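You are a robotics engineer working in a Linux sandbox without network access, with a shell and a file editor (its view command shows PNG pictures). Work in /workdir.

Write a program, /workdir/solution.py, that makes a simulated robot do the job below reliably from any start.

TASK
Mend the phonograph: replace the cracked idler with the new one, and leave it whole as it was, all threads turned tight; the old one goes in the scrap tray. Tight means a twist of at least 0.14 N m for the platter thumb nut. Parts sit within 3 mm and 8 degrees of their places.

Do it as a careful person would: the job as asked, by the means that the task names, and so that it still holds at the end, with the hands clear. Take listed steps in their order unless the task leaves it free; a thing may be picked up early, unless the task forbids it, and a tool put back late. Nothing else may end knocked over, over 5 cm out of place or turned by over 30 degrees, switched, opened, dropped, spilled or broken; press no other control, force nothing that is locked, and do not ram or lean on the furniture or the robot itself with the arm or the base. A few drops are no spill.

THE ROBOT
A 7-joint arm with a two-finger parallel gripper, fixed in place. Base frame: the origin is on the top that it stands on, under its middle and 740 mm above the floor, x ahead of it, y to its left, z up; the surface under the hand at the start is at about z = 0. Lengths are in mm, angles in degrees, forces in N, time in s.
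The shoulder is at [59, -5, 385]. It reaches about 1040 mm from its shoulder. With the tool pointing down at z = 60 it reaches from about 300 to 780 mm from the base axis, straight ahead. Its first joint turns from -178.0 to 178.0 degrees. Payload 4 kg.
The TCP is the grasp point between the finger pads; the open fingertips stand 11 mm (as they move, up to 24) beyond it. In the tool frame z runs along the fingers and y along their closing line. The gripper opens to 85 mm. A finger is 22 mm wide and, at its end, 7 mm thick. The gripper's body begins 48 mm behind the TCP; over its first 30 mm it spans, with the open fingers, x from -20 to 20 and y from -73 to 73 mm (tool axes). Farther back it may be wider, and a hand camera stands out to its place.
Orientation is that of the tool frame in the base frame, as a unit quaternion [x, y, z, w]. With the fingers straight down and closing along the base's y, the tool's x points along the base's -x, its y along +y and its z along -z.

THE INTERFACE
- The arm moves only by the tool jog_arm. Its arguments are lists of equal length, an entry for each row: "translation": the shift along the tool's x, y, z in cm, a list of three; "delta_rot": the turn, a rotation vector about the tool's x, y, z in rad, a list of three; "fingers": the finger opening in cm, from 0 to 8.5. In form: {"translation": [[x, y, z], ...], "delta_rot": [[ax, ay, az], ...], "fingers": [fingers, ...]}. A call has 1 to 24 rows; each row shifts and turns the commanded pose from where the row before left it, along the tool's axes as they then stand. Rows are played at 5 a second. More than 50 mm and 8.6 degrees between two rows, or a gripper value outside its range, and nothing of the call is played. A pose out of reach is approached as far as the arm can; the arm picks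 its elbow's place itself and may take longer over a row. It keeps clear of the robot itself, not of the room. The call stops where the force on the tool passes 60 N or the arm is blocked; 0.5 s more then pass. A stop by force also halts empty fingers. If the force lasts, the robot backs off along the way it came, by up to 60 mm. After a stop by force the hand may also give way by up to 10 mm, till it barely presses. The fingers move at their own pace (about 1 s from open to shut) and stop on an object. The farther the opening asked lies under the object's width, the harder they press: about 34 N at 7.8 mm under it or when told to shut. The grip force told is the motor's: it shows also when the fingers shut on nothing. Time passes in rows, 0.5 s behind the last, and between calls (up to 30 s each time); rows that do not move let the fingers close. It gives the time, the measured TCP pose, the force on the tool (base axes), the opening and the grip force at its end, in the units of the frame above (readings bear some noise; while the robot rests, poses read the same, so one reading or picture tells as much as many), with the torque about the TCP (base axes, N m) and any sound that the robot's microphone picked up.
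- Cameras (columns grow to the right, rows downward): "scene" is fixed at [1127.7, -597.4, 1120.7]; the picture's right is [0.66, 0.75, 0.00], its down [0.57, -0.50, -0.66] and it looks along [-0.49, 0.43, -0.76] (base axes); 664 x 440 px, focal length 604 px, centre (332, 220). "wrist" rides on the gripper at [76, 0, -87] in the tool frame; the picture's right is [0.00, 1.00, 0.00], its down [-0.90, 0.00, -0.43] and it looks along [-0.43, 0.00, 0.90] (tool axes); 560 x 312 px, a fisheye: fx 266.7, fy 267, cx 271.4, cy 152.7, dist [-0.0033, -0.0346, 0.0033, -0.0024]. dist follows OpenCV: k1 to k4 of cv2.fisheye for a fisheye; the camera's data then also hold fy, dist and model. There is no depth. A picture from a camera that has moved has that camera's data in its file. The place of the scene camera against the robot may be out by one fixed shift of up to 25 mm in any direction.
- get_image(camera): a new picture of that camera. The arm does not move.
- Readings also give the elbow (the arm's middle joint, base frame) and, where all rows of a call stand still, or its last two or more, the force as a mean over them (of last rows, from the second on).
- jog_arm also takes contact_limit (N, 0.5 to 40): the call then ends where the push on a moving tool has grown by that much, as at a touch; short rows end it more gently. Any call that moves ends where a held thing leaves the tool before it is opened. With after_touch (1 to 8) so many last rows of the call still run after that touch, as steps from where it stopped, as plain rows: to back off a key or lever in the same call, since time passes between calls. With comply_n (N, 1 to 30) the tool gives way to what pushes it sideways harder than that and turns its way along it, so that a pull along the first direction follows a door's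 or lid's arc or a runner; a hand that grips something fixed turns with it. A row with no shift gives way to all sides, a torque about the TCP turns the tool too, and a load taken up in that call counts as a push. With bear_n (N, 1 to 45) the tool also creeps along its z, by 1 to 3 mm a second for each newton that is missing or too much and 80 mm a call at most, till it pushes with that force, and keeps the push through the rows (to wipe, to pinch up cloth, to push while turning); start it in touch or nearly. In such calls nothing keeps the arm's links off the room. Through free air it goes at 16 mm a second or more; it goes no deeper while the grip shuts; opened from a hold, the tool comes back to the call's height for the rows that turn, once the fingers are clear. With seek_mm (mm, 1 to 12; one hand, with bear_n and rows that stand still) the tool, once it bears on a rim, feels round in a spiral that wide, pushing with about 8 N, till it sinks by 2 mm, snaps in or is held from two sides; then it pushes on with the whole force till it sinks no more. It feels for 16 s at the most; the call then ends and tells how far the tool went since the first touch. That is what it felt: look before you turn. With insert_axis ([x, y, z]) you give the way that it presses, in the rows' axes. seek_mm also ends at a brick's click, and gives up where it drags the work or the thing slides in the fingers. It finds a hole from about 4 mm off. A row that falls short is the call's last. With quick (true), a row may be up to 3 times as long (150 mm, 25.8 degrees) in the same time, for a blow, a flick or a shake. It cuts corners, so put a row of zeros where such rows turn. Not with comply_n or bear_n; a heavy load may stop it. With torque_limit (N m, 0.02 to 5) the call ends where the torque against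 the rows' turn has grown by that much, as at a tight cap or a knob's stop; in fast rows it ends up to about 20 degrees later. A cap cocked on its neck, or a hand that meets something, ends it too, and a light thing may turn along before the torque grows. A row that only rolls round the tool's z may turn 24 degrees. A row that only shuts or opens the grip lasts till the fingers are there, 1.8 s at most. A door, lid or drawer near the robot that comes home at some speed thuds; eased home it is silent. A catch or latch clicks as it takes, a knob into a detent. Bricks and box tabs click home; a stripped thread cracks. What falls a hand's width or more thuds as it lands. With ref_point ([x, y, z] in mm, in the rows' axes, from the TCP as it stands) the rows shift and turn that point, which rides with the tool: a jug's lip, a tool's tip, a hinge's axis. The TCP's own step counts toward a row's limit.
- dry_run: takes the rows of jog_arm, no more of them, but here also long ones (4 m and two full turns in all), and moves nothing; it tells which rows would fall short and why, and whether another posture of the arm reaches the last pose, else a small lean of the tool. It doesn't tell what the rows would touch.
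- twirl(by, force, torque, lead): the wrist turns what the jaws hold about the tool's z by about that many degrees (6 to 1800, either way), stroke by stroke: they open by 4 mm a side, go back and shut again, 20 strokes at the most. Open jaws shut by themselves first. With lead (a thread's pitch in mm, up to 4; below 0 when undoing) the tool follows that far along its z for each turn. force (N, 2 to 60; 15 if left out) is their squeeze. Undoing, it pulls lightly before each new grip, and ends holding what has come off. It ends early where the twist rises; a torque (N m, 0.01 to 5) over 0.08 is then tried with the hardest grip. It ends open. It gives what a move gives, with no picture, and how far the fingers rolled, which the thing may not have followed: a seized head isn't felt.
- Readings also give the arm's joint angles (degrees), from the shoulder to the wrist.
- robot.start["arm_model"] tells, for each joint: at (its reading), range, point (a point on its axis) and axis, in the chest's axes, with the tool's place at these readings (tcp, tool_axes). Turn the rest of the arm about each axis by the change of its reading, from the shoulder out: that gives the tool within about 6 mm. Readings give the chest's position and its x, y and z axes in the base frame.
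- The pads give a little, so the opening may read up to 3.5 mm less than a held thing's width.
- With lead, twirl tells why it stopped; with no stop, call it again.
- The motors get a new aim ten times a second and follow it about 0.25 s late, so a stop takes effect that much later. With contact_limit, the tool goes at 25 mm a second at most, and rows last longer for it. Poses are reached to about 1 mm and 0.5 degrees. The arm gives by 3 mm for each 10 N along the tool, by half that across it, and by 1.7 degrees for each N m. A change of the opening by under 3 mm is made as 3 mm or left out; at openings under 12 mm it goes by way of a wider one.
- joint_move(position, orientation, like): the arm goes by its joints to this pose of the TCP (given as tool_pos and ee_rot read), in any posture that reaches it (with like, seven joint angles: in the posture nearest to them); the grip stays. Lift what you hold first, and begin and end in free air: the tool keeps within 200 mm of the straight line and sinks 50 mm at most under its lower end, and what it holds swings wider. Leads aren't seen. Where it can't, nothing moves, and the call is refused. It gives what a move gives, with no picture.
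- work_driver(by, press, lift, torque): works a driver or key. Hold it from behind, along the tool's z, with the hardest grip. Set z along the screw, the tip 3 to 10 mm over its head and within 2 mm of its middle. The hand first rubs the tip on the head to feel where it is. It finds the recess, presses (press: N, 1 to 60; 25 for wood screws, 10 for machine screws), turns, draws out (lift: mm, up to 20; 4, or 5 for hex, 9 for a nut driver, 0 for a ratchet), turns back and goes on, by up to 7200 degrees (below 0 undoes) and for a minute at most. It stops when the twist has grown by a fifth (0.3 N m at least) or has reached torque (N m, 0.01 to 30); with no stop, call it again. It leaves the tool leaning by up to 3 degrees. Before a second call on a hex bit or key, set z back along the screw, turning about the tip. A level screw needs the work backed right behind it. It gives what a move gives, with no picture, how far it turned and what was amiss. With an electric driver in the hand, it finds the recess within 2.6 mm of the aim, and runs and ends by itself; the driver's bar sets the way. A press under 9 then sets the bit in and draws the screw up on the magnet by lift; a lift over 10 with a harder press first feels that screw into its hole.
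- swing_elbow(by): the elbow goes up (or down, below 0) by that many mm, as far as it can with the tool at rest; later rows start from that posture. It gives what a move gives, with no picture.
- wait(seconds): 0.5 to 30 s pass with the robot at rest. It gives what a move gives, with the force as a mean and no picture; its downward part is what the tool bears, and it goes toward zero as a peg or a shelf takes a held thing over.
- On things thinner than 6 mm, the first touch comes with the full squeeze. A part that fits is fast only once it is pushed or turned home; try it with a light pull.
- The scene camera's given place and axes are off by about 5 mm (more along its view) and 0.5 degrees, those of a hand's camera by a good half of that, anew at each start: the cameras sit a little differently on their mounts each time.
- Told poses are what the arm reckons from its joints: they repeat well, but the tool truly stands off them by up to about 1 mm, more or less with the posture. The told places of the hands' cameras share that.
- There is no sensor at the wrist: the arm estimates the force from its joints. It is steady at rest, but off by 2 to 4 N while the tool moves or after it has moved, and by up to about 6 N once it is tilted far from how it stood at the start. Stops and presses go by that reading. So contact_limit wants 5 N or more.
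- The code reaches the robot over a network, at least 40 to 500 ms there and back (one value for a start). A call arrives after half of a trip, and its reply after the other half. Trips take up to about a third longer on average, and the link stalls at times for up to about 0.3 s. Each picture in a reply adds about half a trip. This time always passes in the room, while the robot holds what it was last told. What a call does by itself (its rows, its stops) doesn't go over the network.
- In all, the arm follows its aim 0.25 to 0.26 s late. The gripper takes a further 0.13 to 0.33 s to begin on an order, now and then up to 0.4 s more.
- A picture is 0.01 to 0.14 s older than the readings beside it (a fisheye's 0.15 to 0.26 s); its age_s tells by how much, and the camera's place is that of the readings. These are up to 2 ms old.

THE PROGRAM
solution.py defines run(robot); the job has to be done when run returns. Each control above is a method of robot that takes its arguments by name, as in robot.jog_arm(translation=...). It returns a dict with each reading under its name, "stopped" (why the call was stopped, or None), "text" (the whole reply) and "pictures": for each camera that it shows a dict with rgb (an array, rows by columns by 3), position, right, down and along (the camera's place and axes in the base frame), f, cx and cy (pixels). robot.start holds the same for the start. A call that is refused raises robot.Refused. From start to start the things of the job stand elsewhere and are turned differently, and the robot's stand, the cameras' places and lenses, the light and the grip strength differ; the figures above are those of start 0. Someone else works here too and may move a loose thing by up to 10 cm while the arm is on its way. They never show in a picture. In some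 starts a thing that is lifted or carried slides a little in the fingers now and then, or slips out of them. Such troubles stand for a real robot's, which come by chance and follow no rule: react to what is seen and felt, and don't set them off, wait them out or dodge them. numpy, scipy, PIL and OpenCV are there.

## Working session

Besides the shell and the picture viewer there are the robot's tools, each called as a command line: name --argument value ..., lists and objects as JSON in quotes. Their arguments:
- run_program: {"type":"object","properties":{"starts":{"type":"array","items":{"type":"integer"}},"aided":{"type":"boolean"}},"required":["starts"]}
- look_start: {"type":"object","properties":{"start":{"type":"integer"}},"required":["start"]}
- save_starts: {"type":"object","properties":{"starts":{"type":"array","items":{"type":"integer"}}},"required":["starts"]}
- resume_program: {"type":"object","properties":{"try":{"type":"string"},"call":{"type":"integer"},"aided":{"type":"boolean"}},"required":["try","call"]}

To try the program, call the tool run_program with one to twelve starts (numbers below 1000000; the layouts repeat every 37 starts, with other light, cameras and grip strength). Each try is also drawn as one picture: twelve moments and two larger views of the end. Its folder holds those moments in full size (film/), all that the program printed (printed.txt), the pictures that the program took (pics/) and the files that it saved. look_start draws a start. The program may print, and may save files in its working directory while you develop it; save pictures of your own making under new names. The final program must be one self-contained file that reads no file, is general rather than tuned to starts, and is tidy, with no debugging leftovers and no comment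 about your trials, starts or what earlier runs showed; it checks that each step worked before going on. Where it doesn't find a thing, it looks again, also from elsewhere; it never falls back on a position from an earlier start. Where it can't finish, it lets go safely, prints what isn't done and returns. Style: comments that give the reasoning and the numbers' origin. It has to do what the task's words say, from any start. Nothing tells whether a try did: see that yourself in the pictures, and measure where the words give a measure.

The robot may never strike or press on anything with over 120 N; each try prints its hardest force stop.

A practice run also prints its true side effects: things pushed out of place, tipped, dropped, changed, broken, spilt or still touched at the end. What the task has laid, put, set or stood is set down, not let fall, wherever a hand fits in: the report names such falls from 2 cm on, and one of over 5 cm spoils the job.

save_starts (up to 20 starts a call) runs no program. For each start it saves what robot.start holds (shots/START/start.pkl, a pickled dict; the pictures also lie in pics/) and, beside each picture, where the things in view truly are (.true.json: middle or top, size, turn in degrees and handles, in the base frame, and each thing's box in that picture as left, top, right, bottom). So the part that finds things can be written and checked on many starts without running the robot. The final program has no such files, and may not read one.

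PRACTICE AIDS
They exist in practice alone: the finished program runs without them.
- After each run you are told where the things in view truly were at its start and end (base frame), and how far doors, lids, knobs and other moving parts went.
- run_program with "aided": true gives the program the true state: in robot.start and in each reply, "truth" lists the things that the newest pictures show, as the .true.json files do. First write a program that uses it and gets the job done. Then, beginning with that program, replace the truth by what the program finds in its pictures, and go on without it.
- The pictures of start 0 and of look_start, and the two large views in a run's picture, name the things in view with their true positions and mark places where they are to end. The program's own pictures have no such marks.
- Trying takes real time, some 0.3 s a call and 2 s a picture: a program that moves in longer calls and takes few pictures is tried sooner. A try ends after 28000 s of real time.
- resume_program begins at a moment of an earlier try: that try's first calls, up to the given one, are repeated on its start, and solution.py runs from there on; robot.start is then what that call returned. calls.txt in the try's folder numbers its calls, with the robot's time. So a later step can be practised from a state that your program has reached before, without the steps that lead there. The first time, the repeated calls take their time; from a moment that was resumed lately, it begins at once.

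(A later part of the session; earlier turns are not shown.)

```bash
cd /workdir && sed -n 270,560p src/e_job.py
```

```text
        pitch counts from the part's axis, which has to lean along the heading.  Costs are
        in degrees of roll: a gap of 20 mm is free, one of 0 costs as much as a lean of 7."""
        arm, room = self.arm, self.room
        outward = arm.outward(foot)
        span = part.width / 2 + 12
        balls = np.array([(0, y, z, 10) for y in (-span, span) for z in (15, -10)] + list(HAND))
        heights = room.heights(part)
        near = (room.distance(foot) < 220) & (heights > foot[2] + part.tips + 2) & ~room.open_air
        columns = np.r_[np.c_[room.points[near][:, :2], heights[near]], [[0, 0, 0]]]
        options = []
        for heading in outward + np.arange(-135, 136, 15) if headings is None else headings:
            for lean in PITCHES if pitch is None else [pitch]:
                tool_pitch = lean + tilt(axis, heading)
                frame = tool_frame(heading, tool_pitch)
                tcp = foot - frame @ Hold.plan(part, lean).offset
                if not all(arm.reaches(tcp + up * UP, heading, tool_pitch) for up in (0, 80)):
                    continue
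                centres = tcp + balls[:, :3] @ frame.T
                gaps = centres[:, None] - columns
                gaps[..., 2] = np.maximum(gaps[..., 2], 0)
                gaps = np.linalg.norm(gaps, axis=-1).min(1) - balls[:, 3]
                # The camera also has to stay off the table.
                gaps[-2] = min(gaps[-2], centres[-2, 2] - 25)
                misses = sum(abs(wrap(heading - h)) < 40 and abs(lean - p) < 8 for h, p in shunned)
                cost = (abs(wrap(heading - outward)) + lean_cost * abs(lean) + 600 * misses
                        + 30 * abs(tilt(axis, heading + 90)) + sum(np.maximum(20 - gaps, 0) ** 2))
                options.append((cost, heading, lean))
        if not options:
            raise OutOfReach(f"the {part.name} is out of reach")
        return min(options)[1:]

    def leaning_room(self, part, feet, headings, pitch):
        """The least gap, up to 30 mm, round a hand that leans far over to take a part at
        each of these places.  The palm and the wrist then come low as well."""
        room = self.room
        heights = room.heights(part) * ~room.open_air
        gaps = np.full(headings.shape, 30.0)
        wrist = (0, 0, -self.arm.hand_length, 60)
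        for x, y, z, radius in (*HAND, (0, 0, -75, 35), (0, 0, -230, 50), wrist):
            ahead, left, up = tool_frame(0, pitch) @ [x, y, z - tip_reach(part.width)]
            free = room.clearance(heights > max(part.tips + up - radius, 0))
            offsets = np.moveaxis(ahead * unit(headings) + left * unit(headings + 90), 0, -1)
            gaps = np.minimum(gaps, room.sample(free, feet[:, :2] + offsets) - radius)
        return gaps

    def parking(self, part, near, pitches, shunned=()):
        """Bare table near a place, with room for the hand, in reach at these pitches and
        by a way that is wide enough.  Nearer than 340 mm the wrist stands straight.
        Returns its cost, in mm of detour, and the place."""
        arm, room = self.arm, self.room
        heights = room.heights(part)
        free = room.clearance(heights > 0)
        spare, walls = (room.clearance((heights > z) & ~room.open_air) - part.radius
                        for z in (0, room.TALL - 1))
        reach = room.distance(arm.shoulder)
        cost = (room.distance(near) + 5 * np.maximum(part.radius + 65 - free, 0)
                + 3 * np.maximum(SWEEP + 10 - room.leeway, 0) + 10 * np.maximum(340 - reach, 0))
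        # The last resorts: a narrow gap (the map rounds corners off by 10 mm), or an overhang.
        cost += 40 * np.maximum(20 - spare, 0) + 20 * np.maximum(part.radius - free, 0)
        for place in shunned:
            cost += 1000 * (room.distance(place) < 2 * part.radius + 12)
        if part is not PLATTER and self.seated(PLATTER):
            cost += 10 * np.maximum(PLATTER.radius + 80 - room.distance(self.kept_free), 0)
        # The platter stands firm with its middle 55 mm inside the table's edge.  The robot's
        # mast stands behind its shoulder.
        usable = ((spare > 12) & (free > min(part.radius + 12, 55))
                  & (reach > 275) & (reach < 830) & (room.points[..., 0] > 80))
        feet, cost = room.points[usable], cost[usable]
        if max(pitches) > 8:
            gaps = self.leaning_room(part, feet, arm.outward(feet), max(pitches))
            cost += 30 * np.maximum(10 - gaps, 0)
        margin = min(15, room.sample(walls, near))
        for price, foot in sorted(zip(cost, feet), key=by_score):
            poses = [(Hold.plan(part, p).tcp(foot, heading), heading, p)
                     for p in pitches for heading in [arm.outward(foot) + 135 * (p < 0)]]
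            if (all(arm.reaches(tcp + up * UP, *rest) for tcp, *rest in poses for up in (0, 130))
                    and room.sample(walls, self.route(near[:2], foot[:2])).min() >= margin):
                return price, foot
        raise Trouble(f"there is no room for the {part.name}")

    def turning_place(self, part, near):
        """The place and heading with the most room to tip a part over, and the least gap
        round the hand there.  It swings across the line of reach: along it, the wrist
        would pass through straight."""
        arm, room = self.arm, self.room
        reach = room.distance(arm.shoulder)
        free = room.clearance(room.heights(part) > 0)
        usable = (reach > 340) & (reach < 700) & (free > part.radius + 25)
        feet = room.points[usable]
        headings = arm.outward(feet) + np.c_[[-120, -105, -90, -75, 75, 90, 105, 120]]
        gaps = np.minimum(*(self.leaning_room(part, feet, headings, p) for p in SWINGS[part]))
        # The part moves by up to 30 mm as it topples.
        cost = (room.distance(near) + 4 * np.maximum(430 - reach, 0)
                + 20 * np.maximum(part.radius + 50 - free, 0))
        cost = cost[usable] - 30 * gaps + 1000 * (gaps < 0)
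        for way, cell in zip(*np.unravel_index(np.argsort(cost, axis=None), cost.shape)):
            if all(arm.reaches(at(feet[cell], z), headings[way, cell], pitch)
                   for z in (20, 100) for pitch in SWINGS[part]):
                log("turning place", feet[cell], headings[way, cell] - arm.outward(feet[cell]), gaps[way, cell])  # DEV
                return feet[cell], headings[way, cell], gaps[way, cell]
        raise Trouble(f"there is no room for the {part.name}")

    def route(self, start, goal, under=None):
        """A way with one bend: off tall things, within the arm's ring of reach, and rather
        round what is `under` than over it; most of all round the tonearm, the only thing
        over 120 mm, since the fingers do not get at what lies beneath it."""
        room, shoulder = self.room, self.arm.shoulder[:2]
        bends = grid((start + goal) / 2, 240, 20, 0).reshape(-1, 1, 3)[..., :2]
        shares = np.linspace(0, 1, 60)[:, None]
        ways = np.hstack([start + shares * (bends - start), bends + shares * (goal - bends)])
        reach = np.linalg.norm(ways - shoulder, axis=-1)
        ends = reach[0, [0, -1]]
        tight = (np.maximum(SWEEP - room.sample(room.leeway, ways), 0) / 20) ** 2
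        beyond = np.maximum(min(300, *ends) - reach, 0) + np.maximum(reach - max(680, *ends), 0)
        steps = np.linalg.norm(np.diff(ways, axis=1), axis=-1)
        over = 0 if under is None else room.sample(
            1.5 * (under > 0) + under / 40 + 3 * (under > 120), ways)
        cost = (steps * (1 + tight + beyond + over)[:, 1:]).sum(1)
        return ways[np.argmin(cost + 0.01 * np.ptp(steps, axis=1))]

    # ---- moving

    def spread(self, opening):
        if self.arm.fingers != opening:
            self.arm.set_fingers(opening)

    def travel(self, goal, heading, pitch=0.0):
        """Go to a pose over the table, no higher than what lies on the way demands."""
        arm, room, hold = self.arm, self.room, self.hold
        path = [goal]
        if np.linalg.norm((goal - arm.aim)[:2]) > 25:
            heights = room.heights(hold and hold.part)
            # A load passes 14 mm over things and bare fingers 25, with 20 mm to spare
            # sideways.  The links and the camera are wider, but ride higher.
            radius, drop = (hold.part.radius, hold.offset[2] + 14) if hold else (45, 50)
            under = room.highest(heights, radius + 20)
            way = self.route(arm.aim[:2], goal[:2], under if hold else None)
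            lean = max(np.radians(abs(pitch)), np.linalg.norm(split_frame(arm.aim_frame)[1]))
            links, camera = (room.sample(room.highest(heights, r), way) for r in (90, SWEEP))
            need = np.max([room.sample(under, way) + drop + 10 * lean,
                           links + 5 + 50 * lean, camera - 20 + 110 * lean], axis=0)
            if max(arm.aim[2], goal[2]) > room.TALL:
                need[room.sample(room.leeway, way) < 85] = room.TALL + 10
            # Rise once and sink once.
            need = np.minimum(np.maximum.accumulate(need), np.maximum.accumulate(need[::-1])[::-1])
            floor = min(arm.aim[2], goal[2]) if hold else np.linspace(arm.aim[2], goal[2], len(way))
            path = [*np.c_[way, np.maximum(need, floor)], goal]
        arm.move(path, heading, pitch, step=15 if hold else 30, rest=2)

    def rise(self, by, **options):
        self.arm.move(self.arm.aim + by * UP, **options)

    def untwist(self):
        """Changing the posture swings the hand wide, so that is done high up."""
        arm = self.arm
        if arm.twisted():
            arm.follow(at(arm.aim, 380))
            arm.unfold(self.station(arm.aim))

    # ---- holding

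    def held_foot(self):
        return self.arm.pos + self.arm.frame @ self.hold.offset

    def holds(self, part):
        return abs(self.arm.width - part.width) < 2.5

    def empty(self):
        """Whichever way a part has turned in the fingers, it is 11 mm thick at least."""
        return not 6 < self.arm.width < self.hold.part.width + 6

    def check_hold(self):
        if self.empty():
            raise Trouble(f"the {self.hold.part.name} slipped out of the fingers")

    def seen_in_hand(self, view, sunk=0.0):
        """The held part's foot in the tool frame, sought that much lower than it was taken."""
        tcp, frame, _ = view.hand
        expected = tcp + frame @ self.hold.offset - sunk * UP
        foot, share = fit_rims(view, self.hold.part.rims, expected)
        return (foot + sunk * UP - tcp) @ frame, share

    def check_slide(self):
        """A part that stays put reads the same within 1 mm.  One that has sunk in the
        fingers does so when it is sought that much lower, and is still true to its pin.
        After any other slide it has to be taken afresh."""
        view, hold = self.look(), self.hold
        fits = [(np.linalg.norm(seen - hold.seen), sunk) for sunk in range(12)
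                for seen, share in [self.seen_in_hand(view, sunk)] if share > 0.55]
        shift, sunk = min(fits, default=(np.inf, 0))
        log("in hand", shift, sunk, len(fits))  # DEV
        if shift > 1.3:
            raise Trouble(f"the {hold.part.name} slid in the fingers")
        hold.offset -= sunk * self.arm.frame[2]

    def reach_down(self, part, heading, pitch):
        """From the hover, put the open fingers round the part just measured."""
        tcp = Hold.plan(part, pitch).tcp(self.places[part], heading)
        if not self.arm.follow(tcp, step=5, contact_limit=8):
            self.lose(part)
            raise Trouble(f"the fingers met something on their way to the {part.name}")

    def close_on(self, part, heading, pitch):
        arm = self.arm
        self.reach_down(part, heading, pitch)
        arm.set_fingers(0)
        log("grip", part.name, arm.pos, arm.width, arm.force, arm.reply["grip_force"])  # DEV
        if not self.holds(part):
            self.lose(part)
            raise Trouble(f"the fingers missed the {part.name}")
        # Closing centres the part between the pads, or the hand on the part.
        arm.resync()
        self.hold = Hold(part, pitch, arm.frame.T @ (self.places[part] - arm.pos) * [1, 0, 1])
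        self.hold.seen = self.seen_in_hand(self.look())[0]

    def lift(self, by, step):
        """Raise the held part; returns False, with the hand down again, if it is fast.  The
        hand then stays behind, or reads 15 N or more of the deck's weight; under the
        platter, the heaviest part, it reads 8 at most."""
        arm = self.arm
        z, rest = arm.aim[2], min(arm.force[2], 0)
        played = arm.follow(arm.aim + by * UP, step=step)
        log("lift", by, played, arm.pos, arm.pos[2] - z, arm.force, rest, arm.width)  # DEV
        came = played and arm.pos[2] - z > by / 2 and rest - arm.force[2] < 12
        if not came and not self.empty():
            arm.follow(at(arm.pos, z), step=3, contact_limit=8)
        self.check_hold()
        return came

    def lift_clear(self):
        """Straight up till the held part is 12 mm over whatever stands beneath it.  One
        that does not come is let go: carried off, it would drag the deck along."""
        room, part, foot = self.room, self.hold.part, self.held_foot()
        beneath = room.sample(room.highest(room.heights(part), part.radius + 5), foot)
        if not self.lift(max(beneath + 12 - foot[2], 10), step=5):
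            self.let_go(foot[2])
            if np.linalg.norm((foot - self.seat(part))[:2]) > 10:
                self.lose(part)
            raise Trouble(f"the {part.name} does not come free")

    def carry(self, foot, heading):
        self.travel(self.hold.tcp(foot, heading), heading, self.hold.pitch)
        self.check_hold()

    def lower(self, z, limit=6):
        """Let the held part down till it touches or its foot is at z; returns its height.
        The force reading is off by up to 4 N on the move, so 6 N is the lightest touch."""
        arm = self.arm
        arm.follow(arm.aim + [0, 0, z - self.held_foot()[2]], step=2.5, contact_limit=limit)
        log("lower", self.hold.part.name, self.held_foot(), arm.force, arm.width, arm.reply["stopped"])  # DEV
        self.check_hold()
        return self.held_foot()[2]

    def let_go(self, z, spare=16):
        """Leave the held part where it is, resting at height z.  The fingers open only
        `spare` wider than it, so as to meet nothing beside it."""
        part = self.hold.part
        self.places[part] = at(self.held_foot(), z)
        self.hold = None
        self.spread(part.width + spare)
        self.rise(HOVER)

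    def park(self, *pitches):
        """Set the held part on the table, where it can be taken at these pitches too."""
        part, pitch = self.hold.part, self.hold.pitch
        near, shunned, before = self.held_foot(), [], 0
        for _ in range(3):
            _, foot = self.parking(part, near, (pitch, *pitches), shunned)
            self.carry(foot + [0, 0, 25], self.stance(part, foot, pitch)[0])
            touch = self.lower(-5)
            # The part may have sunk in the fingers.  The lowest loose thing is 11 mm high:
            # a touch from there up means one is in the way, unless it comes twice alike.
            if touch < 10.5 or abs(touch - before) < 3:
                return self.let_go(0)
            before = touch
            shunned.append(foot)
            self.rise(25)
        raise Trouble(f"no free place takes the {part.name}")

    def pick(self, part, pitch=None):
        """Pick a part off the table; with `pitch`, so that it is upright at that pitch."""
        try:
            stance = self.locate(part, pitch)
        except OutOfReach:
            if pitch is None:
                raise
            # Too far out for that pitch: take it as the arm can, and set it nearer.
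            self.pick(part)
            self.park(pitch)
            stance = self.locate(part, pitch)
        self.close_on(part, *stance)
```

```bash
cd /workdir && sed -n 560,810p src/e_job.py
```

```text
        self.close_on(part, *stance)
        self.rise(25, step=10)
        self.check_hold()

    # ---- fallen parts

    def ease_to(self, tcp):
        """Go to a place that is known to some 3 mm only; at a touch, draw back a little."""
        arm = self.arm
        way = tcp - arm.aim
        if not arm.follow(tcp, step=3, contact_limit=6):
            arm.move(arm.aim - 2.5 * way / np.linalg.norm(way))

    def salvage(self, part, foot, axis):
        """Take a part from where it has fallen and set it on the table.  Beside a wall the
        fingers do well to lean; the platter's place, though, was chosen for one pitch."""
        arm = self.arm
        self.lose(part)
        loss = self.losses.setdefault(part, Loss(foot))
        planned = self.stances[PLATTER][1] if part is PLATTER and len(loss.stances) < 2 else None
        try:
            heading, pitch = self.stance(part, foot, planned, axis=axis, lean_cost=12,
                                         shunned=loss.stances)
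        except OutOfReach:
            heading, pitch = self.stance(part, foot, axis=axis, shunned=loss.stances)
        loss.stances.append((heading, pitch))
        hold, lean = Hold.plan(part, pitch), pitch + tilt(axis, heading)
        frame = tool_frame(heading, lean)
        tcp = foot - frame @ hold.offset
        self.spread(part.width + 16)
        self.travel(tcp - HOVER * frame[:, 2], heading, lean)
        self.look()  # DEV
        self.ease_to(tcp)
        arm.set_fingers(0)
        log("salvage", part.name, foot, axis, heading - arm.outward(foot), pitch, lean, "short", (tcp - arm.pos) @ frame[:, 2], arm.width)  # DEV
        arm.resync()
        self.hold = hold
        if self.empty():
            self.hold = None
            if np.linalg.norm(tcp - arm.pos) < 5:
                loss.vacant.append(foot)
            raise Trouble(f"the fingers missed the fallen {part.name}")
        self.lift_clear()
        arm.move(arm.aim, heading, pitch)
        self.stow()

    def stow(self):
        """Set down a part that is held anyhow; one that is to be fitted, right way up."""
        arm, part = self.arm, self.hold.part
        if part not in SWINGS:
            return self.park()
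        foot, heading, gap = self.turning_place(part, self.held_foot())
        # A part that lay on its side is now held by its ends or across them.  Either way
        # it is put down with its axis along the heading.
        across = heading - 90 * np.sign(wrap(heading - arm.outward(foot)))
        self.carry(foot + 25 * UP, across if arm.width < part.width - 3 else heading)
        self.lower(-5)
        self.let_go(0)
        self.lose(part)
        for _ in range(6):
            self.untwist()
            self.travel(at(foot, 130), arm.outward(foot))
            views = self.look_round(arm.aim, (-110, 0, 110))
            score, seen, _ = self.find(views, part, foot, 60)
            self.losses[part].place = foot = seen if score >= 1 else foot
            # Closing across the heading, the fingers measure its height if it lies.
            width = self.gauge(part, foot, across)
            lying = width < part.width - 3
            if not lying and not upside_down(views, part, foot):
                break
            if width < 6 or gap < -5:
                raise Trouble(f"the {part.name} cannot be tipped over where it is")
            self.tip_over(part, foot, heading, lying)
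        else:
            raise Trouble(f"the {part.name} does not come to stand upright")
        self.places[part] = foot
        if self.seated(PLATTER) and np.linalg.norm(foot - self.kept_free) < PLATTER.radius + 45:
            self.pick(part)
            self.park()

    def gauge(self, part, foot, heading):
        """Close the fingers on a part for a moment; returns its width between them."""
        arm, tcp = self.arm, Hold.plan(part, 0).tcp(foot, heading)
        self.spread(part.width + 16)
        self.travel(tcp + 45 * UP, heading)
        self.ease_to(tcp)
        arm.set_fingers(0)
        width = arm.width
        log("probe", foot, arm.width)  # DEV
        self.spread(part.width + 12)
        self.rise(HOVER)
        return width

    def tip_over(self, part, foot, heading, lying):
        """Turn a part by a quarter: the fingers' lower corners take it and swing it past
        its point of balance, and it falls the rest."""
        arm, (take, leave) = self.arm, SWINGS[part]
        before, after = tool_frame(heading, take), tool_frame(heading, leave)
        tip = tip_reach(part.width)
        middle = foot + (part.radius if lying else part.height / 2) * UP
        # At both ends of the swing the lower corners are 1.5 mm over the table.
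        start = foot + 1.5 * UP - before @ [-HALF_FINGER, 0, tip]
        end = at(foot - after @ before.T @ (middle - start), 1.5 - after[2] @ [HALF_FINGER, 0, tip])
        arm.move(start + 60 * UP, heading, take)
        arm.move(start + 5 * UP)
        self.ease_to(start)
        arm.set_fingers(0)
        log("tip over", arm.pos - start, arm.width, arm.reply["joint angles"])  # DEV
        self.hold = Hold(part, take, before.T @ (foot - start))
        self.check_hold()
        self.rise(part.radius)
        arm.move(end + part.radius * UP, heading, leave)
        self.ease_to(end)
        log("tipped", arm.pos - end, arm.width, arm.reply["joint angles"])  # DEV
        self.hold = None
        self.spread(part.width + 12)
        self.rise(HOVER)


# -------------------------------------------------------------------- the job

STROKE = 280.0  # degrees of the nut for each grip; the last joint has 350
THREAD = 6.0    # the nut runs six turns of 1 mm from where its thread catches
TIGHT = 0.14    # N m, from the task


class Job(Handler):
    """The steps of the repair."""

    def survey(self):
        self.room, self.mount = None, np.zeros(6)
        self.map_table(self.find_deck())
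        self.stances[NUT] = self.arm.outward(self.spindle), 0
        self.plan_platter()

    def find_deck(self):
        """Find the phonograph and calibrate the hand camera on it.  The scene camera only
        gives the first hint: it may be 25 mm out.  Returns the pictures from high up."""
        arm = self.arm
        hint = self.best([self.scene], DECK)
        point = self.station(arm.pos if hint is None else hint)
        arm.move(at(arm.pos, max(arm.pos[2], point[2])))
        arm.unfold(point)
        for _ in range(4):
            views = self.look_round(point)
            deck = self.best(views, DECK, at(point, 0), 200)
            if deck is not None:
                break
            # It is not under the hand: go over where it shows, or else look from higher up.
            hint = self.best(views, DECK)
            point = point + 50 * UP if hint is None else self.station(hint)
        else:
            raise Trouble("the phonograph is not to be seen")
        self.stations = [point]
        mat = mat_colour(views, deck)
        self.gains, self.mat_light = self.gains * (mat.mean() - 5) / (mat - 5), lightness(mat)
        self.mount, deck, _ = calibrate(views, deck)
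        close = (self.look_round(at(deck, 230), (-120, 0, 120))
                 + self.look_round(at(deck, 170), (-90, 0, 90)))
        self.mount, self.spindle, share = calibrate(views + close, deck)
        log("calibrated", self.mount[:3], np.degrees(self.mount[3:]), self.spindle, share, self.gains)  # DEV
        if share < 0.7:
            raise Trouble("the platter's outline does not fit")
        for view in views:
            view.gains = self.gains
        for thing in (DECK, PLATTER, NUT):
            self.places[thing] = self.seat(thing)
        return views

    def map_table(self, views):
        """The table runs on beyond what these views show: look again from its other end,
        and while the tray or the new idler is missing, from where the hand has not been."""
        arm, room = self.arm, Room(views, self.places, self.scene)
        reach = room.distance(arm.shoulder)
        low, high = (650, 900) if room.sample(reach, self.spindle) < 500 else (200, 450)
        other_end = (room.fixed == 0) & (reach > low) & (reach < high)
        point = self.station(room.points[other_end].mean(0))
        arm.move(at(arm.aim, 310))
        for retries in (2, 1, 0):
            self.stations.append(point)
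            views = views + self.look_round(point)
            # The tray is sought without a map, on which it would stand as an obstacle.
            self.room = None
            for thing in (TRAY, NEW_IDLER):
                foot = self.best(views, thing)
                if foot is not None:
                    self.places[thing] = foot
                self.room = room = Room(views, self.places, self.scene)
            if not retries or TRAY in self.places and NEW_IDLER in self.places:
                break
            apart = np.min([room.distance(station) for station in self.stations], axis=0)
            # Well ahead of the shoulder only, since the robot's mast stands behind it.
            ahead = room.points[..., 0] > 200
            usable = ahead & (room.leeway > 85) & (reach > 340) & (reach < 600)
            point = self.station(room.points[usable][apart[usable].argmax()])
            self.travel(point, arm.outward(point))
        dump_room(self)  # DEV

    def plan_platter(self):
        """The platter is hardest to find room for.  Held at a pitch it goes farther out;
        a degree of that counts as 30 mm of detour."""
        seat, plans = self.seat(PLATTER), []
        for pitch in (0, 4, 8, 12, 16):
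            try:
                cost, place = self.parking(PLATTER, seat, [pitch])
                plans.append((cost + 30 * pitch, place, self.stance(PLATTER, seat, pitch)))
            except Trouble:
                continue
        if not plans:
            raise Trouble("there is no room for the platter")
        _, self.kept_free, self.stances[PLATTER] = min(plans, key=by_score)

    # ---- parts on their pins

    def sight_pin(self, part, thing):
        """Hover over a part's seat and measure a thing on its pin.  Returns how far that
        is from where it was thought to be, or None if it cannot be made out."""
        near = self.seat(thing)
        for _ in range(3):
            view = self.hover(part, at(near, SEAT[part]), *self.stances[part])
            foot, sure = self.measure(view, thing, near)
            if sure:
                return (foot - self.seat(thing))[:2]
            near = near if foot is None else foot
        return None

    def shift_pin(self, part, shift):
        """Measurements agree within 2 mm.  A shift of over 4 means that the deck has been
        pushed, with both its pins."""
        both = np.linalg.norm(shift) > 4 and self.stud is not None
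        if both or part in ON_STUD:
            self.stud = self.stud + shift
        if both or part not in ON_STUD:
            self.spindle = self.spindle + shift

    def sight_seat(self, part):
        """Measure a part's pin anew by the wheel that is on it; returns the change in mm."""
        idler = OLD_IDLER if self.seated(OLD_IDLER) else NEW_IDLER
        shift = self.sight_pin(part, idler if part in ON_STUD else DECK)
        if shift is None:
            raise Trouble(f"the seat of the {part.name} cannot be made out")
        self.shift_pin(part, shift)
        return np.linalg.norm(shift)

    def check_deck(self):
        """A part that falls on the deck, or is fetched from it, may push it.  The collar of
        the bare spindle tells of that; a shift under 2 mm is within its measuring error."""
        shift = self.sight_pin(PLATTER, COLLAR) if self.troubled else None
        if shift is not None and np.linalg.norm(shift) > 2:
            self.shift_pin(COLLAR, shift)
```

```bash
cd /workdir && cat src/a_head.py src/b_arm.py; cat rooms.py tp0.py
```

```text
"""Replace the cracked idler of a phonograph.

The thumb nut, the platter and the idler's cap come off in turn and are parked on the table.
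The cracked idler goes in the scrap tray.  The new one, the cap, the platter and the nut go on,
and the nut is turned tight.

First the hand camera is calibrated on the platter's mat and the table is mapped.  A part is
measured again just before it is taken, since someone may have moved it; one that is gone, or
has slipped out of the fingers, is searched for and set upright.  Each step checks its outcome
by sight, touch or sound, and is begun again if it has failed.

Lengths are in mm, angles in degrees and forces in N, all in the base frame, with the table at
z = 0.  A thing's place is that of its foot, the middle of its underside.  The sizes and colours
of the things were measured in pictures and by touch; the hand's are from the robot's data.
"""

from dataclasses import dataclass, field

import cv2
import numpy as np
from scipy import ndimage, optimize
from scipy.spatial.transform import Rotation as Rot

OPEN = 85.0     # the gripper's full opening
UP = np.array([0, 0, 1.0])


class Trouble(Exception):
    """A step that did not work."""


class OutOfReach(Trouble):
    """No stance of the arm gets at a part."""

# ------------------------------------------------------------------- the arm

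def unit(degrees):
    return np.array([np.cos(np.radians(degrees)), np.sin(np.radians(degrees))])


def bearing(v):
    return np.degrees(np.arctan2(v[..., 1], v[..., 0]))


def wrap(degrees):
    return (degrees + 180) % 360 - 180


def at(xy, z):
    return np.array([xy[0], xy[1], z], float)


def tool_frame(heading, pitch=0.0):
    """Fingers down, the camera on the side of `heading`.  `pitch` swings the
    fingertips to that side about the closing line, which stays level: a part
    taken at some pitch stays upright at any heading while the pitch is kept."""
    return Rot.from_euler("ZYX", [heading, -pitch, 180], degrees=True).as_matrix()


def split_frame(frame):
    """A tool frame as a heading and a lean (a level rotation vector)."""
    axis = np.cross([0, 0, -1.0], frame[:, 2])
    size = np.linalg.norm(axis)
    lean = axis * (np.arctan2(size, -frame[2, 2]) / max(size, 1e-9))
    return bearing(Rot.from_rotvec(-lean).apply(frame[:, 0])), lean


def tip_reach(opening):
    """How far the fingertips stand beyond the TCP, measured by touching the table."""
    return float(np.interp(opening, [0, 16, 28, 44, 60, 85], [24.2, 24.4, 23.7, 21.9, 18.9, 11]))


class Arm:
    """Moves in the base frame.  Rows add to the commanded pose, not to the measured
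    one (which scatters round it by 0.3 mm), so the commanded pose is kept here."""

    def __init__(self, robot):
        self.robot = robot
        self.reply = robot.start
        self.fingers = OPEN
        self.snaps = 0      # how many the microphone has heard
        model = robot.start["arm_model"]
        joints = np.array(model["point"])
        self.shoulder = at(joints[0], joints[1][2]) + robot.start["chest position"]
        self.hand_length = np.linalg.norm(joints[5] - model["tcp"])
        upper, fore = np.linalg.norm(joints[3] - joints[1]), np.linalg.norm(joints[5] - joints[3])
        # Shoulder-to-wrist spans with the elbow 22 degrees from straight and 2 from folded.
        bends = np.radians([model["range"][3][1] - 2, 22])
        self.spans = np.sqrt(upper ** 2 + fore ** 2 + 2 * upper * fore * np.cos(bends))
        self.resync()

    pos = property(lambda self: np.array(self.reply["tool_pos"], float))
    frame = property(lambda self: Rot.from_quat(self.reply["ee_rot"]).as_matrix())
    force = property(lambda self: np.array(self.reply["wrist_force"], float))
    twist = property(lambda self: self.reply["moment"][2])
    width = property(lambda self: self.reply["grip_width"])

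    def resync(self):
        self.aim, self.aim_frame = self.pos, self.frame

    def outward(self, xy):
        return bearing(xy[..., :2] - self.shoulder[:2])

    def wrist_roll(self):
        """The heading counted from outward, on the same turn as the last joint."""
        last_joint = self.reply["joint angles"][6]
        roll = split_frame(self.aim_frame)[0] - self.outward(self.aim)
        return last_joint + wrap(roll - last_joint)

    def reaches(self, point, heading, pitch):
        wrist = point - self.hand_length * tool_frame(heading, pitch)[:, 2]
        return self.spans[0] <= np.linalg.norm(wrist - self.shoulder) <= self.spans[1]

    def twisted(self):
        """The plain posture has the elbow up, and joints 3 and 5 within 85 degrees at any
        roll of the hand.  The arm may start in another one, or get there through the
        straight wrist that it has close to its base; it then runs into joint limits."""
        joints = self.reply["joint angles"]
        return max(abs(joints[2]), abs(joints[4])) > 95

    def unfold(self, point):
        """Go by the joints to a point high over the table, into the plain posture.  The
        robot does not find that for every pose, so several rolls are tried."""
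        azimuth = self.outward(point)
        for roll in (-90, 0, 90, -45, 45):
            try:
                self.reply = self.robot.joint_move(
                    position=point.tolist(), like=[azimuth, 25, 0, 95, 0, 60, roll],
                    orientation=Rot.from_matrix(tool_frame(azimuth + roll)).as_quat().tolist())
            except self.robot.Refused:
                continue
            self.resync()
            if not self.twisted() and not self.reply["stopped"]:
                return
        raise Trouble("the arm does not get into its plain posture")

    def follow(self, points, heading=None, pitch=0.0, step=40.0, rest=0, **options):
        """Go along a polyline in rows of `step` mm while turning evenly to heading and pitch
        (no heading: keep the frame), then stand for `rest` rows.  Returns False where the
        robot cut the move short."""
        points = np.vstack([self.aim, points])
        along = np.r_[0, np.cumsum(np.linalg.norm(np.diff(points, axis=0), axis=1))]
        first, lean = split_frame(self.aim_frame)
        turn, swing = 0.0, np.zeros(3)
        if heading is not None:
            # The last joint has +-175 degrees about "camera outward": turn the way
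            # that keeps it in there, which is not always the shorter one.
            azimuth = self.outward(points[-1])
            turn = (wrap(heading - azimuth) - self.wrist_roll()
                    + wrap(azimuth - self.outward(points[0])))
            swing = split_frame(tool_frame(heading, pitch))[1] - lean
        # A row may turn 8.6 degrees at most.
        angle = abs(turn) + np.degrees(np.linalg.norm(swing))
        count = int(max(1, np.ceil(along[-1] / step), np.ceil(angle / 8)))
        shares = np.r_[np.linspace(0, 1, count + 1), np.ones(rest)]
        path = np.array([np.interp(shares * along[-1], along, c) for c in points.T]).T
        frames = [Rot.from_rotvec(lean + s * swing).as_matrix() @ tool_frame(first + s * turn)
                  for s in shares]
        for begin in range(0, len(shares) - 1, 24):
            rows = range(begin, min(begin + 24, len(shares) - 1))
            self.reply = self.robot.jog_arm(
                translation=[(frames[i].T @ (path[i + 1] - path[i]) / 10).tolist() for i in rows],
                delta_rot=[Rot.from_matrix(frames[i].T @ frames[i + 1]).as_rotvec().tolist()
                           for i in rows],
                fingers=[self.fingers / 10] * len(rows), **options)
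            self.snaps += "heard: snap" in self.reply["text"]
            if self.reply["stopped"] or "out of reach" in self.reply["text"]:
                self.resync()
                return False
        self.aim, self.aim_frame = path[-1], frames[-1]
        return True

    def move(self, points, heading=None, pitch=0.0, **options):
        """A move through free air.  There the measured pose tells of the commanded
        one, so part of the gap is booked against the command: this wears off the
        error that each resync brings in."""
        if not self.follow(points, heading, pitch, **options):
            raise Trouble(f"a move fell short: {self.reply['stopped'] or 'out of reach'}")
        self.aim = self.aim + 0.4 * (self.pos - self.aim)
        gap = Rot.from_matrix(self.frame @ self.aim_frame.T).as_rotvec()
        self.aim_frame = Rot.from_rotvec(0.4 * gap).as_matrix() @ self.aim_frame

    def swing_elbow(self, by):
        self.reply = self.robot.swing_elbow(by=by)
        self.resync()

    def raise_elbow(self):
        """The robot shares each roll of the hand with the elbow, which so drifts sideways,
        towards shelves that no camera sees.  It is at its highest with joint 3 at zero."""
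        if abs(self.reply["joint angles"][2]) > 20:
            self.swing_elbow(300)

    def set_fingers(self, opening):
        self.fingers = opening
        self.follow(self.aim, rest=1)

    def roll_to(self, roll, step=20.0):
        """Turn the upright hand on the spot; such rows may turn up to 24 degrees."""
        turn = np.radians(self.wrist_roll() - roll)
        count = int(abs(turn) / np.radians(step)) + 1
        for rows in np.array_split(range(count), count // 25 + 1):
            self.reply = self.robot.jog_arm(
                translation=[[0, 0, 0]] * len(rows), delta_rot=[[0, 0, turn / count]] * len(rows),
                fingers=[self.fingers / 10] * len(rows))
            if self.reply["stopped"]:
                self.resync()
                raise Trouble(f"a turn fell short: {self.reply['stopped']}")
        self.aim_frame = self.aim_frame @ Rot.from_euler("z", turn).as_matrix()
# rebuild the surveyed room of unaided runs from their pictures
exec(open('capchk.py').read().split("if __name__")[0])
from multiprocessing import Pool
def build(run):
    n=int(run.split('start')[1])%37
    class Rb: start=pickle.load(open(f'shots/{n}/start.pkl','rb'))
    job=Job(Rb); job.scene=View(pic(run,0,'scene'))
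    ks=pics(run)[1:12]; far=[pview(run,k) for k in ks[:5]]; close=[pview(run,k) for k in ks[5:]]
    s,deck=max((spot(v,DECK,at(far[2].hand[0],0),200) for v in far),key=by_score)
    mat=mat_colour(far,deck); job.gains=(mat.mean()-5)/(mat-5); job.mat_light=lightness(mat)
    job.mount,deck,_=calibrate(far,deck)
    for v in close: v.gains=job.gains
    job.mount,job.spindle,share=calibrate(far+close,deck)
    if share<0.8: return None
    views=[v for k in pics(run)[1:] if k<70 for v in [pview(run,k,job.mount,job.gains)] if v.hand[0][2]>370]
    for t in (DECK,PLATTER,NUT): job.places[t]=job.seat(t)
    for t in (TRAY,NEW_IDLER):
        f=job.best(views,t)
        if f is not None: job.places[t]=f
        job.room=Room(views,job.places,job.scene)
    job.stances[NUT]=job.arm.outward(job.spindle),0
    job.plan_platter()
    job.stud=job.spindle+np.c_[unit(job.room.yaw),unit(job.room.yaw+90)]@[-40,-40]
    r=job.room
    return run,dict(n=n,spindle=job.spindle,stud=job.stud,kept=job.kept_free,pst=job.stances[PLATTER],places={t.name:p for t,p in job.places.items()},
        fixed=r.fixed.astype(np.int16),deck=r.deck.astype(np.int16),top=r.top,leeway=r.leeway.astype(np.float32),open_air=r.open_air,yaw=r.yaw)
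def load(d):
    class Rb: start=pickle.load(open(f'shots/{d["n"]}/start.pkl','rb'))
    job=Job(Rb); job.spindle,job.stud,job.kept_free=d['spindle'],d['stud'],d['kept']; job.stances[PLATTER]=d['pst']
    job.places.update({THINGS[n]:p for n,p in d['places'].items()})
    r=job.room=Room.__new__(Room); r.places=job.places; r.points=grid((400,0),900,5.,0)
    r.fixed,r.deck,r.top,r.leeway,r.open_air,r.yaw=d['fixed']*1.,d['deck']*1.,d['top'],d['leeway'],d['open_air'],d['yaw']
    return job
def states(d):
    """(label, job, part) at the moments when a part may have to be turned"""
    job=load(d); P=job.places
    keepn=P.pop(NUT); yield 'nut0',job,NUT
    P[NUT]=keepn; P[NUT]=job.parking(NUT,keepn,(0,))[1]
    P[PLATTER]=job.parking(PLATTER,P[PLATTER],(d['pst'][1],))[1]
    yield 'cap0',job,CAP
    P[CAP]=job.parking(CAP,job.seat(CAP),(0,))[1]
    P.pop(NEW_IDLER,None); yield 'idler',job,NEW_IDLER
    P.pop(CAP); P[PLATTER]=job.seat(PLATTER); P.pop(NUT); yield 'nut1',job,NUT
if __name__=='__main__':
    runs=[r[5:] for r in sorted(glob.glob('runs/06[1-6]_*'))]
    with Pool(2) as p: D=dict(x for x in p.map(build,runs) if x)
    pickle.dump(D,open('rooms.pkl','wb')); print(len(D))
exec(open('rooms.py').read().split("if __name__")[0])
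D=pickle.load(open('rooms.pkl','rb'))
def one(run):
    s=f"{run} L{D[run]['n']:2d}"; g=[]
    for lab,job,part in states(D[run]):
        try: f,h,gap=job.turning_place(part,at(job.spindle,0)); s+=f" {lab} {gap:4.0f}"
        except Trouble: s+=f" {lab} none"; gap=-99
        g.append(gap)
    return s,g
with Pool(2) as p: o=p.map(one,sorted(D,key=lambda r:D[r]['n']))
print('\n'.join(s for s,g in o if min(g)<5)); print((np.array([g for s,g in o])<-5).mean(0))
```

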